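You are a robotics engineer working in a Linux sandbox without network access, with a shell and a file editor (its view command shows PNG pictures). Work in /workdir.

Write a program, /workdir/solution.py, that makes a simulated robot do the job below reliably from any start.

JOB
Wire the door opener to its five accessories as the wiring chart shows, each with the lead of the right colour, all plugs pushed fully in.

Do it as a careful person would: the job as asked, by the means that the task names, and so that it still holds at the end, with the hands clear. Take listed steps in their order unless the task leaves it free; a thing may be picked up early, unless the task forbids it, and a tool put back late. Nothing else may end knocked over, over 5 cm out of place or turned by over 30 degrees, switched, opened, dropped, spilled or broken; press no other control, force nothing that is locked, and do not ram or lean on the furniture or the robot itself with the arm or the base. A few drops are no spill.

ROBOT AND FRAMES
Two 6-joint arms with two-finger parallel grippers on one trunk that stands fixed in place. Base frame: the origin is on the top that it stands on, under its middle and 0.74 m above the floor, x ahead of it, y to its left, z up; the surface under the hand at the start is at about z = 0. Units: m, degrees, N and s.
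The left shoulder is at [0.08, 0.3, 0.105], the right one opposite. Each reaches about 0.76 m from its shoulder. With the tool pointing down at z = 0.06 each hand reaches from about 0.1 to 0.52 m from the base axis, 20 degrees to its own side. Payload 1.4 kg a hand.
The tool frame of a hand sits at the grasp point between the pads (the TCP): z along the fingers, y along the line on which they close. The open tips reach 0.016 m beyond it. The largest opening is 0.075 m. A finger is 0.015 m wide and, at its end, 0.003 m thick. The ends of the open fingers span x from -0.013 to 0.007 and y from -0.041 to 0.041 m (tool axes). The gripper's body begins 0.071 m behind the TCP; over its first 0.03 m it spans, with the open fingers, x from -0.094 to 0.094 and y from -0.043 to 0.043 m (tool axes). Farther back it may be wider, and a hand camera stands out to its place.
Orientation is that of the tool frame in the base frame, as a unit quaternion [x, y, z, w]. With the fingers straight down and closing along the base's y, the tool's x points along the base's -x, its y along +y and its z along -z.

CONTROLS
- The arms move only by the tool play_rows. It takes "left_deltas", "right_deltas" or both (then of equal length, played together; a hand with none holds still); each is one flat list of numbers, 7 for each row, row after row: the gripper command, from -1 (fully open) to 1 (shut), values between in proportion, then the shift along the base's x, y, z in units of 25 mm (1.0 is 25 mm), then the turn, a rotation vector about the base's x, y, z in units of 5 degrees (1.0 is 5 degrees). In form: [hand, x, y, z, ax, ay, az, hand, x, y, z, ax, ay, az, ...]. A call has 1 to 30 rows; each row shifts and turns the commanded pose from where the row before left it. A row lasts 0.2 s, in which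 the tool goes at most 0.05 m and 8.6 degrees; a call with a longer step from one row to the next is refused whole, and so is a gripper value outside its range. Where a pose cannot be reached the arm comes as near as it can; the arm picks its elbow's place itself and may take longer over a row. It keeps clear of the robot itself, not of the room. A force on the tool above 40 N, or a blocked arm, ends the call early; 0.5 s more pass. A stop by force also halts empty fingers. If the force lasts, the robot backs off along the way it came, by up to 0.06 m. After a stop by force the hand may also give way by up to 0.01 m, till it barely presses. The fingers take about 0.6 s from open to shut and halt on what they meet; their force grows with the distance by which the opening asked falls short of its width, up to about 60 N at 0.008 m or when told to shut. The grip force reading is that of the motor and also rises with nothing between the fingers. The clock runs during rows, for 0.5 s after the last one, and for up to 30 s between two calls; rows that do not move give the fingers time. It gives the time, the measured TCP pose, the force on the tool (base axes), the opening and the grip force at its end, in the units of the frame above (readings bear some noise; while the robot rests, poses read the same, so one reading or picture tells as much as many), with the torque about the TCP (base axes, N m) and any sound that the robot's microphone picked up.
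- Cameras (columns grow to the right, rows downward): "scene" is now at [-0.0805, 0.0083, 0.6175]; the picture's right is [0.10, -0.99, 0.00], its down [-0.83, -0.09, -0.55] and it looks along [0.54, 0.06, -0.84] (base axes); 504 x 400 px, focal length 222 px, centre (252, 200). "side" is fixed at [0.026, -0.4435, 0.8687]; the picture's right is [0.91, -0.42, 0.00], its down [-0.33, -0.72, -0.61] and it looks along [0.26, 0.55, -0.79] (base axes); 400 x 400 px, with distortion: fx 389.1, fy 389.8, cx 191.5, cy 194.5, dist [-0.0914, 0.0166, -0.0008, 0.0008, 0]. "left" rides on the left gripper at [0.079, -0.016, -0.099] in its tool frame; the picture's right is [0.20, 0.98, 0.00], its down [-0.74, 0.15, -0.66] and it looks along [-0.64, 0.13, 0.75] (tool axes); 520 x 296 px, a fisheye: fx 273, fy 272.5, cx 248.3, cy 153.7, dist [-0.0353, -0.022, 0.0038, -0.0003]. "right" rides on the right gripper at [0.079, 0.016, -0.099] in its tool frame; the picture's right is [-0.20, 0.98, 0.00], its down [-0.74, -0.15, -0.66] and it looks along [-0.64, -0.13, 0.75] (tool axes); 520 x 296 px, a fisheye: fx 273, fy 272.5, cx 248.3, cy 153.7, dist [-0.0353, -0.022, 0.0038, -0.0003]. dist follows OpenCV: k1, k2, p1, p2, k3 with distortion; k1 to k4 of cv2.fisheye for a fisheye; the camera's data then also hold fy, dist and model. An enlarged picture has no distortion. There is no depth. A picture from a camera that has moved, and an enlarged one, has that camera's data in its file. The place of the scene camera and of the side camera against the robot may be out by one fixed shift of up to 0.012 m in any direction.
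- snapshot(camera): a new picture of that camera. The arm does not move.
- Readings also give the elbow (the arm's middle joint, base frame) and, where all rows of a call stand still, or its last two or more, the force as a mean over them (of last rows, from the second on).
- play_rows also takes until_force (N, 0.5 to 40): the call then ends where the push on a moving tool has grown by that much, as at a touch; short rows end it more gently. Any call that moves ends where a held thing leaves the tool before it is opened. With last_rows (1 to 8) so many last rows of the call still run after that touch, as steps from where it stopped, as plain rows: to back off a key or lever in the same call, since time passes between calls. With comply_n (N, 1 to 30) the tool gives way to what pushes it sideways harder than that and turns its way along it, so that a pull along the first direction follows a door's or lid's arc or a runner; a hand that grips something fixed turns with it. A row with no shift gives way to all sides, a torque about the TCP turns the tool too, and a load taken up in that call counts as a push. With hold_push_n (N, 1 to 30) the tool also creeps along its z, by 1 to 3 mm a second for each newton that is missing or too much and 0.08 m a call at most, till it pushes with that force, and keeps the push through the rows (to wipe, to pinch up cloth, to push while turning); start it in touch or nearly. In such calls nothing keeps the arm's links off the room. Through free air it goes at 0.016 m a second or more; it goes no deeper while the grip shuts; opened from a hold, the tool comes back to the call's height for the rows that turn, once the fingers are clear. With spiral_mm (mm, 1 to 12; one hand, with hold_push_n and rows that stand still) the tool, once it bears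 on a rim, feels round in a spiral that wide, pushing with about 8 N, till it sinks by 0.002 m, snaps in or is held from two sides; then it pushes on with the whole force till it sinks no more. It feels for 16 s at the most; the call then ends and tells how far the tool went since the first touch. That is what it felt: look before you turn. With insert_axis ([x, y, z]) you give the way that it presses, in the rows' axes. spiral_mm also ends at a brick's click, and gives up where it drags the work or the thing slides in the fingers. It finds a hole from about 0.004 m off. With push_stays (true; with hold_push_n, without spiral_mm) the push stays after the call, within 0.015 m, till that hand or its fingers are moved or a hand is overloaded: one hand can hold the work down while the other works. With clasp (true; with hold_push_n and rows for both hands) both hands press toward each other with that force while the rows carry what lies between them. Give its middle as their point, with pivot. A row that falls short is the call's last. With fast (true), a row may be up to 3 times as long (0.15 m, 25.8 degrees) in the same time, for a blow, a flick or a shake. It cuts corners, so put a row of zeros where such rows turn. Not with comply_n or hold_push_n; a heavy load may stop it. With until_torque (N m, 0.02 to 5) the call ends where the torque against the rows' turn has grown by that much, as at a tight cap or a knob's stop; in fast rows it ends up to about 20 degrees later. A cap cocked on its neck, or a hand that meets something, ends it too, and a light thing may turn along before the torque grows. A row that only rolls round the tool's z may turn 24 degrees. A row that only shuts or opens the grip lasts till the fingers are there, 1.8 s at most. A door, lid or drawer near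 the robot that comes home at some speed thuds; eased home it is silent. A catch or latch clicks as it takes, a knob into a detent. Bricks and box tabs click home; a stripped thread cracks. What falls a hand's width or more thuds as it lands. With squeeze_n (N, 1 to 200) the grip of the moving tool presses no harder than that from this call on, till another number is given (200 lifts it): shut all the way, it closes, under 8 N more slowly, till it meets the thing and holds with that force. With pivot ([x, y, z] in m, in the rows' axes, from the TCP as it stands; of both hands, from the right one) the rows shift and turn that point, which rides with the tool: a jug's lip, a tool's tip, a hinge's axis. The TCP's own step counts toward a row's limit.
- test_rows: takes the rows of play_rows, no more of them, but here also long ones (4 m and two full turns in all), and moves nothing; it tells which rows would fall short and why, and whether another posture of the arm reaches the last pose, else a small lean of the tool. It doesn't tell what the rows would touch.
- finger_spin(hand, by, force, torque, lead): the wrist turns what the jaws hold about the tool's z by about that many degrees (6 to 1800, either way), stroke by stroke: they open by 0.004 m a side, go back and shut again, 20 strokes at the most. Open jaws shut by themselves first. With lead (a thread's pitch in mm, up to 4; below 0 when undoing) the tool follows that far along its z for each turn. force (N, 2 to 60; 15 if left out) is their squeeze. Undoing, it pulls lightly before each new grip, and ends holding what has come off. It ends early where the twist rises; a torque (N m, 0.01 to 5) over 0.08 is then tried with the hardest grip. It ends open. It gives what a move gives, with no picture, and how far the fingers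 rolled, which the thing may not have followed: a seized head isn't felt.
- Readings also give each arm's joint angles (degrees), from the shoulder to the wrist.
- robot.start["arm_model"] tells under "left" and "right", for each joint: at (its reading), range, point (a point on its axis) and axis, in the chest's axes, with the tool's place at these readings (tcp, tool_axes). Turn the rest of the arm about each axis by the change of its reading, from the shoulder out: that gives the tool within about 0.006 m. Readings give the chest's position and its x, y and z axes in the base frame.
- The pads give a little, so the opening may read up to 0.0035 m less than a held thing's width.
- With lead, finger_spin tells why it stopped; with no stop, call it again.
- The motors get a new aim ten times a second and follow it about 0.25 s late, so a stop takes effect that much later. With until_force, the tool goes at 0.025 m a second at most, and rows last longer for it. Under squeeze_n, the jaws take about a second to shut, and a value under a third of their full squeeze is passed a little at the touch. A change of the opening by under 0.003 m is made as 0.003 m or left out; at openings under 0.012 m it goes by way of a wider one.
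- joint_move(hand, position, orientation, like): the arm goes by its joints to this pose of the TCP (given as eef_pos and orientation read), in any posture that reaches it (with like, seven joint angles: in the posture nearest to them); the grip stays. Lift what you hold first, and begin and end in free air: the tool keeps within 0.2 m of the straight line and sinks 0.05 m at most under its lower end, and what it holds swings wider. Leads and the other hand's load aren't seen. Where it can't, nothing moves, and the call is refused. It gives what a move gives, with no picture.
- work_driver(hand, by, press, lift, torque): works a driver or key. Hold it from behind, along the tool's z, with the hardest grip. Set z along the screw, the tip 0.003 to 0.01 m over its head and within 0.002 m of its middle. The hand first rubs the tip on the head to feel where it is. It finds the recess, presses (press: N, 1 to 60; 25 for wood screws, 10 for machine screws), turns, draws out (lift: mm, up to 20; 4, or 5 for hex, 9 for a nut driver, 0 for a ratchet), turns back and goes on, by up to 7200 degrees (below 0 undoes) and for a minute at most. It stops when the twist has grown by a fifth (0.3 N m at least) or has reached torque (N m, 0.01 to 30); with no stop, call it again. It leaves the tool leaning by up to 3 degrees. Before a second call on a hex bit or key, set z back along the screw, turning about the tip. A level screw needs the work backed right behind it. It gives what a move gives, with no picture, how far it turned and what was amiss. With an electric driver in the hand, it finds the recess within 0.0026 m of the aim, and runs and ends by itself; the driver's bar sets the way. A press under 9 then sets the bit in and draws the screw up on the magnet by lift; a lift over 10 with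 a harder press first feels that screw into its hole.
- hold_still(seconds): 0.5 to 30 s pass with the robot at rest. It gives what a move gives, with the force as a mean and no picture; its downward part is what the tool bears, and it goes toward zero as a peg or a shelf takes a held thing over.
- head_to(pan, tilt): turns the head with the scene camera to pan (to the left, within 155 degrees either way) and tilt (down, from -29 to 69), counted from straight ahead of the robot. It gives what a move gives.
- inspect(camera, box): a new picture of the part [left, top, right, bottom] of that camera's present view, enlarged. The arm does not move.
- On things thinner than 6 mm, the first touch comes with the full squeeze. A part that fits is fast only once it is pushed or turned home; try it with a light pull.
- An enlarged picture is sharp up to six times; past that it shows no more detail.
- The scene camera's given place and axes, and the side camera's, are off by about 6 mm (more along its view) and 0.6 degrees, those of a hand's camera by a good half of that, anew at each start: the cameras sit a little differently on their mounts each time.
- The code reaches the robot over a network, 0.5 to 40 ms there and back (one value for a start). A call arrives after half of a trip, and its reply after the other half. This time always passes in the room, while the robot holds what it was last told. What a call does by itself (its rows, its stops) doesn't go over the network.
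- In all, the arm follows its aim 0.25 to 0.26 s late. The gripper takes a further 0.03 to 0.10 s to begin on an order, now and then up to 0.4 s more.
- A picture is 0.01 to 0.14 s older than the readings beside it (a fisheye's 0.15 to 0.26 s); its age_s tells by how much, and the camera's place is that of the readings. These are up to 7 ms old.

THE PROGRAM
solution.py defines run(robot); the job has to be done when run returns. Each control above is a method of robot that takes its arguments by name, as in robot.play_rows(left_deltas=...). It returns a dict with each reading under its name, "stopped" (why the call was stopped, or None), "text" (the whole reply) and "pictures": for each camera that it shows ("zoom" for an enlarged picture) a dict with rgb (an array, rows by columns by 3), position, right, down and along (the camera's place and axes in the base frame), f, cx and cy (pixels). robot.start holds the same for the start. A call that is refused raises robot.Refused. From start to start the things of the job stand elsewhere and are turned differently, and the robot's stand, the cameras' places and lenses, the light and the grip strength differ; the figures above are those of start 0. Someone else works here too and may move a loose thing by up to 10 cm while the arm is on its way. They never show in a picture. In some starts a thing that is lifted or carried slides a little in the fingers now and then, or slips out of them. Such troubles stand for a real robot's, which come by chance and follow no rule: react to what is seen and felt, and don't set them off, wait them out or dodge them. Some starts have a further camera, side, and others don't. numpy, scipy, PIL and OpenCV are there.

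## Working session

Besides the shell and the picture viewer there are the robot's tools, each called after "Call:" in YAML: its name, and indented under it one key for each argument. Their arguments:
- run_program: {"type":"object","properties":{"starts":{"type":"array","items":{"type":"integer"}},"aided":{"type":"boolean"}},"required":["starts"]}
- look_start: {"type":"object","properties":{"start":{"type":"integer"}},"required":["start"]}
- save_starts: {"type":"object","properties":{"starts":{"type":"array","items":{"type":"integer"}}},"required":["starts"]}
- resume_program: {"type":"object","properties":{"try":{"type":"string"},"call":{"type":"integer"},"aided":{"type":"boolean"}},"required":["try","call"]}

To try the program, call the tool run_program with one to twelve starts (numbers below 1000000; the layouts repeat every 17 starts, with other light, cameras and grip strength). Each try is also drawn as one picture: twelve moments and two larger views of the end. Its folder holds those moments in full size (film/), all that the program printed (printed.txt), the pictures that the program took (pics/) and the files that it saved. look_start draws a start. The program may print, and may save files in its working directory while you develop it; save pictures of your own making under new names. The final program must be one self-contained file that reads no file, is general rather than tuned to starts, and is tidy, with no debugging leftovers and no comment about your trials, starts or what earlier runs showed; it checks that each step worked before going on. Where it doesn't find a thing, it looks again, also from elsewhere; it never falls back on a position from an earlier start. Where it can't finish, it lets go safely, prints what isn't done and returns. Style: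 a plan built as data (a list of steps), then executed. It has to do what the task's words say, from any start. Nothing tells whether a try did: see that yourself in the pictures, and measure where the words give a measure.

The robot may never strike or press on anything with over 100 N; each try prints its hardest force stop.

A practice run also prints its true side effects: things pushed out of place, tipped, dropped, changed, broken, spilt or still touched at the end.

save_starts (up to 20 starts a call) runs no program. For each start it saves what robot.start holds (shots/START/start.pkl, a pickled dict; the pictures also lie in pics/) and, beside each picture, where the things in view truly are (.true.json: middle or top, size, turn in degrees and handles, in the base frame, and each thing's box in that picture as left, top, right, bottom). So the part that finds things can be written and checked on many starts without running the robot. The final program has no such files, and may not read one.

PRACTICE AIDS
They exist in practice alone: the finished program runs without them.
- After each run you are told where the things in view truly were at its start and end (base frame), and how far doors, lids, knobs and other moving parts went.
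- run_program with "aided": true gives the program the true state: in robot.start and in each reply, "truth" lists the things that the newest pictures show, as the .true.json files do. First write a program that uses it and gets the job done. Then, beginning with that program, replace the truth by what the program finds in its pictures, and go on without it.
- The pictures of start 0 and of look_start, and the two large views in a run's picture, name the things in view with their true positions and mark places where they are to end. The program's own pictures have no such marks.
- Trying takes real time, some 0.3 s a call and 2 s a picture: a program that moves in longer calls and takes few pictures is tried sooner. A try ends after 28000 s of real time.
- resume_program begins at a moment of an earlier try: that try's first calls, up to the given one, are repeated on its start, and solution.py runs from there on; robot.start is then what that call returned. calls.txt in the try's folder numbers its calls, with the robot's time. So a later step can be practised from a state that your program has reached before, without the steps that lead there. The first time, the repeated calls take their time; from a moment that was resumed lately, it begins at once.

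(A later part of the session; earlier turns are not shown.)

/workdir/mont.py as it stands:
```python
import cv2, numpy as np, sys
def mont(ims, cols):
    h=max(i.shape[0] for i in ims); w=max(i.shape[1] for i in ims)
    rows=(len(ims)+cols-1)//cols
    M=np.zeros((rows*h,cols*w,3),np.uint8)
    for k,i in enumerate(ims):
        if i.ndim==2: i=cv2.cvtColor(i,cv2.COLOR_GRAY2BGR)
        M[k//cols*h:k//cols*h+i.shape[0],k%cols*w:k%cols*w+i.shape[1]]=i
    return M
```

```bash
cd /workdir && python3 maps.py > /dev/null; tail -c +9000 runs/017_start0/notes.txt | head -c 14000
```

```text
one [384.6 339.3  59.6] [-0.3 -0.6  0.4] False
   tug [ 0.0 -0.1  0.0  0.9 -0.0  0.1]
STOP left stopped in row 8 (left hand): the arm was blocked; the commanded pose is now the measured one [384.7 339.2  59.8] [-0.5 -0.2 -0.4] False
   push 20 [-16.9   0.2  -0.8] 400,110,44/0/3 392,339,47/1/2
   push 24 [-21.9   0.8   4.1] 400,110,44/0/3 396,340,44/1/3
   push 28 [-30.4   0.3  11.3] 400,110,44/0/3 396,340,44/1/3
STOP left stopped in row 4 (left hand): the arm was blocked (hand on something outside); the commanded pose is now the measured one [388.8 340.1  56.8] [ 0.5  0.0 -2.0] False
   push 31 [ 0.5  0.0 -2.0] 400,110,44/0/3 396,340,44/1/3
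STOP left stopped in row 8 (left hand): the arm was blocked (hand on something outside); the commanded pose is now the measured one [389.0 340.2  56.9] [ 0.1 -0.3 -1.2] False
   push 34 [-28.9   0.6  13.4] 400,110,44/0/3 396,340,44/0/3
STOP left stopped in row 8 (left hand): the arm was blocked (hand on something outside); the commanded pose is now the measured one [389.7 340.2  57.0] [ 0.8  0.5 -3.2] False
   push 37 [-33.1   1.3  14.0] 400,110,44/0/3 396,340,44/0/3
STOP left stopped in row 8 (left hand): the arm was blocked (hand on something outside); the commanded pose is now the measured one [390.1 340.3  57.2] [ 1.4  0.4 -0.5] False
   push 40 [-34.7   2.2  17.0] 400,110,44/0/3 396,340,44/0/3
STOP left stopped in row 7 (left hand): the arm was blocked (hand on something outside); the commanded pose is now the measured one [391.0 340.3  57.4] [-0.7 -0.6  1.3] False
   push 44 [-0.7 -0.6  1.3] 400,110,44/0/3 396,340,44/0/3
TROUBLE the plug did not snap home in BEAM SENDER
   tug [-0.0  0.0 -0.0  0.1  0.0 -0.0]
   shift left [ 1.1  1.8 -0.5]
== plug the yellow lead into BEAM SENDER 241.80
  [view 55] scene
  [view 56] scene
  [view 57] scene
  [view 58] scene
  [view 59] scene
  [view 60] scene
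  [view 61] scene
  [view 62] scene
  [view 63] scene
loose yellow
  [view 64] scene
  [view 65] scene
  [view 66] scene
  [view 67] scene
  [view 68] scene
  [view 69] scene
  [view 70] scene
  [view 71] scene
  [view 72] scene
loose yellow
  [view 73] scene
  [view 74] scene
  [view 75] scene
  [view 76] scene
loose yellow 0.62 [418.6 348.7   7.5] -156.00 0.55 [417.0 105.2   7.5] 168.00
TROUBLE neither hand gets to the yellow plug
== plug the red lead into WALL BUTTON None
  [view 77] scene
loose red 0.80 [ 285.7 -194.2    7.5] -24.00 0.79 [319.7 -99.8   7.5] -24.00
  [view 78] sight WALL BUTTON
sight WALL BUTTON [-3.8 17.8  3.6] [-0.0  0.8 -1.7] 1.00
  [view 79] find red
find 0.92 [ 7.4  1.1 -2.9] [ 289.3 -175.3    8.2] [  2.3   2.3 -21.9] 0.95
  [view 80] track red
track [ 0.4 -2.5 -0.7] [  2.3   1.1 -22.0] 0.94
   shift left [-1.4 -7.3 -3.3]
  [view 81] track red
track [ 1.2 -0.8 -0.9] [  1.8   0.2 -22.4] 0.80
   shift left [-0.1 -7.6 -3.9]
  [view 82] track red
track [-0.4 -0.2 -0.3] [  1.8   0.3 -22.4] 0.80
   shift left [-0.4 -7.6 -4.0]
  [view 83] track red
track [-0.0 -0.1 -0.1] [  1.7   0.2 -22.4] 0.78
grip 14.10 [-4.6 -0.0 19.8] [ 0.0 -3.1  0.0]
   held [-5.8 -0.6 19.7] [-0.1 -2.1 -0.2] 0.81
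  [view 84] aim WALL BUTTON
   ring 1 [ 1.2 -0.9 -1.2] 0.94 tip [-29.2   5.4  -6.1] 359,-125,43/2/-3
   shift left [-0.3 -2.9 -0.0]
   held [-5.6 -0.5 19.4] [ 0.1 -2.2  0.1] 0.85
  [view 85] aim WALL BUTTON
   ring 0 [-0.3 -0.1 -0.6] 0.38 tip [-12.8   3.2   0.9] 375,-127,48/1/-2
   shift left [ 1.1 -2.2  0.5]
   held [-5.4 -0.5 19.3] [ 0.0 -2.8  0.1] 0.85
  [view 86] aim WALL BUTTON
   ring 0 [ 0.1 -0.1  0.4] 0.35 tip [-7.5  2.4 -0.6] 381,-128,47/0/-2
   shift left [-0.1 -1.7 -0.2]
   shift left [ 2.0 -0.6  2.8]
   shift left [ 1.8 -0.2  1.6]
   touch [ 3.2  0.2 -1.7] 391,-130,46/-1/-2
   tug [ 0.3  0.2 -0.1  0.3  0.7  0.8]
   push 20 [-18.9  -5.3  -4.6] 396,-128,45/-5/1
   push 24 [-24.2  -4.7  -3.0] 396,-128,45/-5/1
   push 28 [-26.5  -3.4   7.4] 397,-128,45/-6/1
   push 31 [-29.5  -3.4  13.1] 397,-128,45/-6/1
STOP right stopped in row 5 (right hand): the arm was blocked; the commanded pose is now the measured one [ 388.2 -123.1   59.9] [-2.7  0.1  1.2] False
   push 34 [-32.8  -3.6  13.7] 397,-128,45/-6/1
STOP right stopped in row 8 (right hand): the arm was blocked; the commanded pose is now the measured one [ 389.9 -123.5   59.7] [-3.5  1.0  2.5] False
   push 37 [-33.8  -1.2  16.1] 398,-128,44/-6/2
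STOP right stopped in row 8 (right hand): the arm was blocked; the commanded pose is now the measured one [ 389.6 -123.5   59.7] [-0.7  0.9 -0.7] False
   push 40 [-34.8   1.8  18.3] 398,-128,44/-6/2
STOP right stopped in row 8 (right hand): the force on the tool passed its limit at 44 N (the readings are from after the stop); the commanded pose is now the measured one [ 390.0 -123.7   59.4] [-1.0  0.6 -0.9] False
   push 44 [-36.2   1.1  18.6] 399,-128,44/-6/2
TROUBLE the plug did not snap home in WALL BUTTON
   tug [-0.0 -0.0  0.0  0.0 -0.1 -0.0]
   shift left [ 3.2 10.6  6.5]
== plug the red lead into WALL BUTTON 305.80
  [view 87] scene
  [view 88] scene
loose red 0.81 [335.8 -85.5   7.5] 0.00 0.71 [ 425.9 -152.5    7.5] -180.00
TROUBLE neither hand gets to the red plug
== plug the red lead into port 4 None
  [view 89] scene
  [view 90] scene
loose red 0.81 [335.8 -85.5   7.5] 0.00 0.69 [ 424.8 -152.1    7.5] -180.00
  [view 91] sight port 4
sight port 4 [-0.3 -0.5 -0.7] [-0.0 -0.1 -2.2] 1.00 [ -3.1   2.1 -23.7] [ -0.3 -17.4  -2.8] 0.74
  [view 92] find red
find 0.92 [10.5  2.8 -2.7] [342.5 -64.9   8.4] [2.4 0.5 2.6] 0.86
  [view 93] track red
track [-0.9 -1.6 -0.5] [ 2.0 -0.4  2.3] 0.94
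   shift left [ 9.3  5.6 -1.0]
  [view 94] track red
track [ 1.9 -1.3 -1.1] [ 1.9 -1.1  2.2] 0.80
   shift left [ 9.9  4.2 -2.2]
  [view 95] track red
track [ 0.9 -0.2 -0.7] [ 1.8 -1.5  2.2] 0.73
   shift left [ 9.5  3.8 -2.8]
  [view 96] track red
track [ 1.0 -0.3 -0.8] [ 1.8 -1.9  2.1] 0.72
grip 14.10 [ 8.4 -0.0 12.4] [ 0.0 -2.6  0.0]
   slid? 0.00 0.03
   held [ 8.4 -0.0 12.4] [ 0.0 -2.6 -0.0] 0.00
  [view 97] aim port 4
   ring 1 [-0.7  2.3 -0.2] 0.57 tip [-23.5   2.9 -11.2] 382,33,39/3/1 399,-131,45/3/-1
   shift left [-2.0  2.5  4.2]
   slid? 0.02 0.03
   held [ 8.3 -1.2 12.2] [-0.1 -2.6 -0.2] 0.02
  [view 98] aim port 4
   ring 0 [ 0.6 -2.3  1.9] 0.28 tip [-11.5  -1.4  -5.8] 392,29,45/1/1 399,-131,45/3/-1
   shift left [5.2 1.4 5.7]
   slid? 0.03 0.04
   held [ 7.9  0.0 12.1] [-0.0 -2.5  0.0] 0.03
  [view 99] aim port 4
   ring 0 [ 0.1 -0.2  0.3] 0.28 tip [-11.0  -0.0  -5.8] 392,30,45/1/1 399,-131,45/3/-1
   shift left [ 8.4 -0.0  7.1]
   shift left [7.9 0.1 6.5]
   shift left [12.5  0.3  6.5]
   touch [-7.5 -0.7 -6.5] 394,30,46/0/-2 399,-131,45/3/-1
   tug [-0.0  0.0  0.0  0.1  0.0  0.1]
   push 20 [-18.9  -0.9  -1.2] 397,30,46/0/-2 399,-131,45/3/-1
   SOUND ['heard: snap']
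STOP right stopped in row 5 (right hand): the arm was blocked; the commanded pose is now the measured one [391.5  33.8  59.1] [-0.6  1.3  0.1] False
   push 24 [-22.4   1.9   0.7] 401,30,45/0/-1 399,-131,45/2/-1
   shift left [-1.5  2.2 -0.2]
== plug the purple lead into port 5 350.30
  [view 100] scene
loose purple 0.84 [365.6  33.1   7.5] 12.00 0.65 [334.3 128.2   7.5] 12.00
  [view 101] sight port 5
sight port 5 [-0.9 -0.5 -0.9] [-0.0 -0.2 -1.3] 1.00
  [view 102] find purple
find 0.75 [ 8.5  1.5 -2.0] [339.5 138.3   8.9] [-1.5  2.9 12.1] 0.73
  [view 103] track purple
track [ 1.2  1.7 -2.5] [-0.3 -1.0 11.9] 0.47
  [view 104] find purple
find 0.62 [ 2.9  2.3 -3.5] [342.4 140.6   5.4] [-0.3 -2.1 11.8] 0.50
   shift left [ 0.3  1.5 -6.4]
  [view 105] track purple
track [ 1.4 -1.9 -1.0] [ 0.4 -3.1 12.0] 0.53
  [view 106] find purple
find 0.61 [-4.5 -4.0  0.4] [337.9 136.7   5.8] [-2.2  3.6 13.9] 0.48
   shift left [-1.9 -0.3 -4.0]
  [view 107] track purple
track [ 2.2 -0.8 -1.5] [-3.1  5.9 13.0] 0.48
  [view 108] find purple
find 0.64 [ 2.0 -1.2 -0.7] [339.9 135.5   5.1] [-4.4  2.0 11.3] 0.48
   shift left [-1.0 -0.1 -4.0]
  [view 109] track purple
track [-1.7 -0.4  1.3] [-1.2 -0.4 14.0] 0.50
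  [view 110] find purple
find 0.62 [-1.1 -1.0  1.3] [338.8 134.4   6.5] [-1.9 -1.1 10.1] 0.50
grip 15.20 [-3.7  0.0 17.2] [ 0.0 -4.5  0.0]
   slid? 0.21 0.21
   held [-3.8  0.7 17.0] [-0.0 -4.5 -0.2] 0.21
  [view 111] aim port 5
   ring 0 [-1.4 -2.8 -1.0] 0.38 tip [-35.8  56.2 -17.1] 350,46,35/-5/-7
   shift left [  0.3 -55.2  11.7]
   slid? 0.22 0.16
   held [-3.8  0.7 17.0] [ 0.1 -4.4 -0.2] 0.22
  [view 112] aim port 5
   ring 0 [0.0 0.0 0.0] 0.00 tip [-35.7  50.2 -21.7] 352,45,31/-7/-8
   shift left [  0.1 -46.9  14.5]
   slid? 0.21 0.16
   held [-3.8  0.7 17.0] [ 0.0 -4.5 -0.2] 0.21
  [view 113] aim port 5
   ring 0 [0.0 0.0 0.0] 0.00 tip [-35.3  48.9 -21.5] 353,44,32/-8/-9
   shift left [ -1.7 -60.1  14.4]
   slid? 0.25 0.33
   held [-3.8  0.7 17.0] [ 0.1 -4.5 -0.2] 0.25
  [view 114] aim port 5
   ring 0 [0.0 0.0 0.0] 0.00 tip [-33.8  48.1 -21.4] 355,44,33/-10/-10
TROUBLE lost sight of the socket of port 5
   tug [-0.1 -0.0  0.0  0.8  0.0 -1.7]
   shift left [-0.6  3.7 -4.3]
== plug the purple lead into port 5 400.00
  [view 115] scene
  [view 116] scene
  [view 117] scene
  [view 118] scene
  [view 119] scene
  [view 120] scene
  [view 121] scene
  [view 122] scene
  [view 123] scene
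loose purple 0.81 [360.9  28.7   7.5] 36.00 0.57 [347.1  63.8   7.5] 0.00
  [view 124] find purple
find 0.70 [10.3 -0.3 -3.5] [351.9  71.2   9.2] [-0.7  0.9 -0.3] 0.62
  [view 125] track purple
track [-0.7  2.3 -0.3] [0.3 0.5 1.1] 0.67
   shift left [3.3 0.1 0.2]
  [view 126] track purple
track [-0.6  1.2  0.0] [-0.5  0.7  3.8] 0.45
  [view 127] find purple
find 0.61 [-10.5  -2.0  -5.9] [340.7  71.4   3.0] [-0.3 -0.7 23.9] 0.22
TROUBLE the purple plug is not where it was seen
== plug the purple lead into KEYPAD 417.10
  [view 128] scene
  [view 129] scene
  [view 130] scene
  [view 131] scene
  [view 132] scene
  [view 133] scene
  [view 134] scene
  [view 135] scene
  [view 136] scene
loose purple 0.81 [360.9  28.7   7.5] 36.00 0.56 [347.0  64.2   7.5] 0.00
  [view 137] sight KEYPAD
sight KEYPAD [ 1.3 -0.5 -0.0] [-0.0  0.5 -1.6] 1.00
  [view 138] find purple
find 0.91 [5.6 4.7 0.3] [362.5  50.8  10.7] [ 3.5 -0.5 31.4] 0.89
  [view 139] track purple
track [ 0.6 -0.9 -0.4] [ 2.3  0.3 30.8] 0.94
   shift left [-4.6 10.9 -3.5]
  [view 140] track purple
track [0.5 0.2 0.1] [ 2.5  0.9 30.7] 0.17
  [view 141] find purple
find 0.86 [ 1.3 -4.0  0.6] [364.3  45.9  11.0] [ 1.8  1.2 29.6] 0.84
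   shift left [-1.3  5.2 -1.5]
  [view 142] track purple
track [-0.5  2.4 -1.0] [ 1.3  0.4 28.6] 0.82
   shift left [-0.6  6.3 -0.7]
  [view 143] track purple
track [ 3.4  1.5 -1.5] [ 2.5 -1.6 29.4] 0.72
grip 14.30 [-8.8  0.0 20.6] [ 0.0 -2.0  0.0]
   slid? 0.55 0.55
   held [-8.8 -1.0 20.3] [ 0.1 -1.9 -0.4] 0.55
  [view 144] aim KEYPAD
   ring 0 [0.0 0.0 0.0] 0.00 tip [-21.4  40.4  -4.7] 365,-173,45/6/-2
   shift left [ -8.6 -27.1 -11.6]
   slid? 0.59 0.59
   held [-8.9 -0.9 20.3] [ 0.2 -1.9 -0.5] 0.59
  [view 145] aim KEYPAD
   ring 0 [0.0 0.0 0.0] 0.00 tip [-26.3  32.4   1.7] 359,-179,50/5/0
   shift left [ -4.2 -18.1  -9.6]
   slid? 0.57 0.57
   held [-8.9 -1.0 20.3] [ 0.2 -1.8 -0.4] 0.57
  [view 146] aim KEYPAD
   ring 0 [0.0 0.0 0.0] 0.00 tip [-30.3  30.2   2.6] 356,-180,50/5/1
   shift left [ -3.3 -27.4  -8.4]
   slid? 0.57 0.59
   held [-8.9 -0.9 20.3] [ 0.2 -1.8 -0.4] 0.57
  [view 147] aim KEYPAD
   ring 0 [0.0 0.0 0.0] 0.00 tip [-31.5  25.4   1.4] 355,-182,50/4/2
TROUBLE lost sight of the socket of KEYPAD
   tug [-0.3  0.0 -0.0  0.2 -0.9  0.0]
   shift left [4.6 4.3 6.7]
== plug the purple lead into KEYPAD 454.80
  [view 148] scene
loose purple 0.84 [322.8 -13.8   7.5] 36.00 0.64 [ 368.3 -177.4    7.5] 0.00
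  [view 149] find purple
find 0.58 [ 6.8 10.8 -1.8] [ 371.3 -148.8    9.3] [6.1 1.6 2.6] 0.36
TROUBLE the purple plug is not where it was seen
== plug the orange lead into BACKUP BATTERY 467.00
  [view 150] scene
  [view 151] scene
  [view 152] scene
  [view 153] scene
  [view 154] scene
  [view 155] scene
  [view 156] scene
  [view 157] scene
  [view 158] scene
loose orange 0.80 [ 366.1 -277.5    7.5] 0.00
  [view 159] sight BACKUP BATTERY
sight BACKUP BATTERY [ 1.1 -1.2  1.0] [-0.0 -1.1 -1.6] 1.00
  [view 160] find orange
find 0.94 [ 7.0  0.8 -0.8] [ 371.8 -260.6   11.3] [ 1.7  0.7 -5.8] 0.94
  [view 161] track orange
track [-1.0 -0.9 -2.5] [ 1.4  0.2 -5.9] 0.94
   shift left [-1.6  7.1 -0.5]
  [view 162] track orange
track [ 0.1 -2.8 -0.9] [ 1.0  0.1 -6.4] 0.80
   shift left [0.5 2.1 0.2]
  [view 163] track orange
track [-0.5  3.2 -0.4] [ 1.0 -0.3 -5.6] 0.81
   shift left [-1.2  1.3 -1.5]
  [view 164] track orange
track [1.0 2.2 0.9] [ 1.4 -0.2 -5.2] 0.83
grip 14.30 [-4.1  0.0 16.7] [ 0.0 -1.3  0.0]
   held [-3.9 -0.5 16.5] [ 0.1 -1.1  0.2] 0.83
  [view 165] aim BACKUP BATTERY
   ring 1 [-0.2 -2.2 -1.0] 0.58 tip [-34.2   0.2 -12.1] 355,-305,36/1/-1
   shift left [-1.4  2.2 -0.6]
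   held [-3.7 -0.5 16.3] [ 0.2 -1.3  0.1] 0.84
  [view 166] aim BACKUP BATTERY
   ring 0 [-0.3  0.6 -0.9] 0.21 tip [-11.6  -2.7   1.7] 377,-308,48/0/1
   shift left [-0.5 -2.3 -0.9]
   held [-3.7 -0.4 16.3] [ 0.2 -1.3  0.1] 0.83
  [view 167] aim BACKUP BATTERY
   ring 0 [0.5 4.0 0.1] 0.22 tip [-6.0 -1.7  0.7] 383,-305,47/1/1
   shift left [ 0.3 -0.7  0.3]
   shift left [-0.8  1.2 -0.9]
   shift left [ 2.0 -0.7  0.9]
   touch [ 3.0  0.7 -0.9] 392,-304,46/1/0
   tug [-0.0  0.0 -0.1  0.2  0.0  0.1]
STOP right stopped in row 8 (right hand): the arm was blocked; the commanded pose is now the measured one [ 390.9 -304.9   58.7] [ 0.9  0.0 -3.3] False
   push 20 [-19.3   1.5   0.9] 397,-305,45/0/1
   SOUND ['heard: snap']
   push 24 [-19.0   0.2   8.4] 401,-305,44/0/1
   shift left [ 3.5 -0.5  0.1]
== plug the orange lead into port 6 506.90
  [view 168] scene
  [view 169] scene
  [view 170] scene
loose orange 0.63 [ 424.1 -337.4    7.5] 168.00
TROUBLE neither hand gets to the orange plug
== plug the orange lead into port 6 None
  [view 171] scene
loose orange 0.61 [ 423.2 -337.5    7.5] 168.00
TROUBLE neither hand gets to the orange plug
  [view 172] scene
  [view 173] scene
  [view 174] scene
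  [view 1
```

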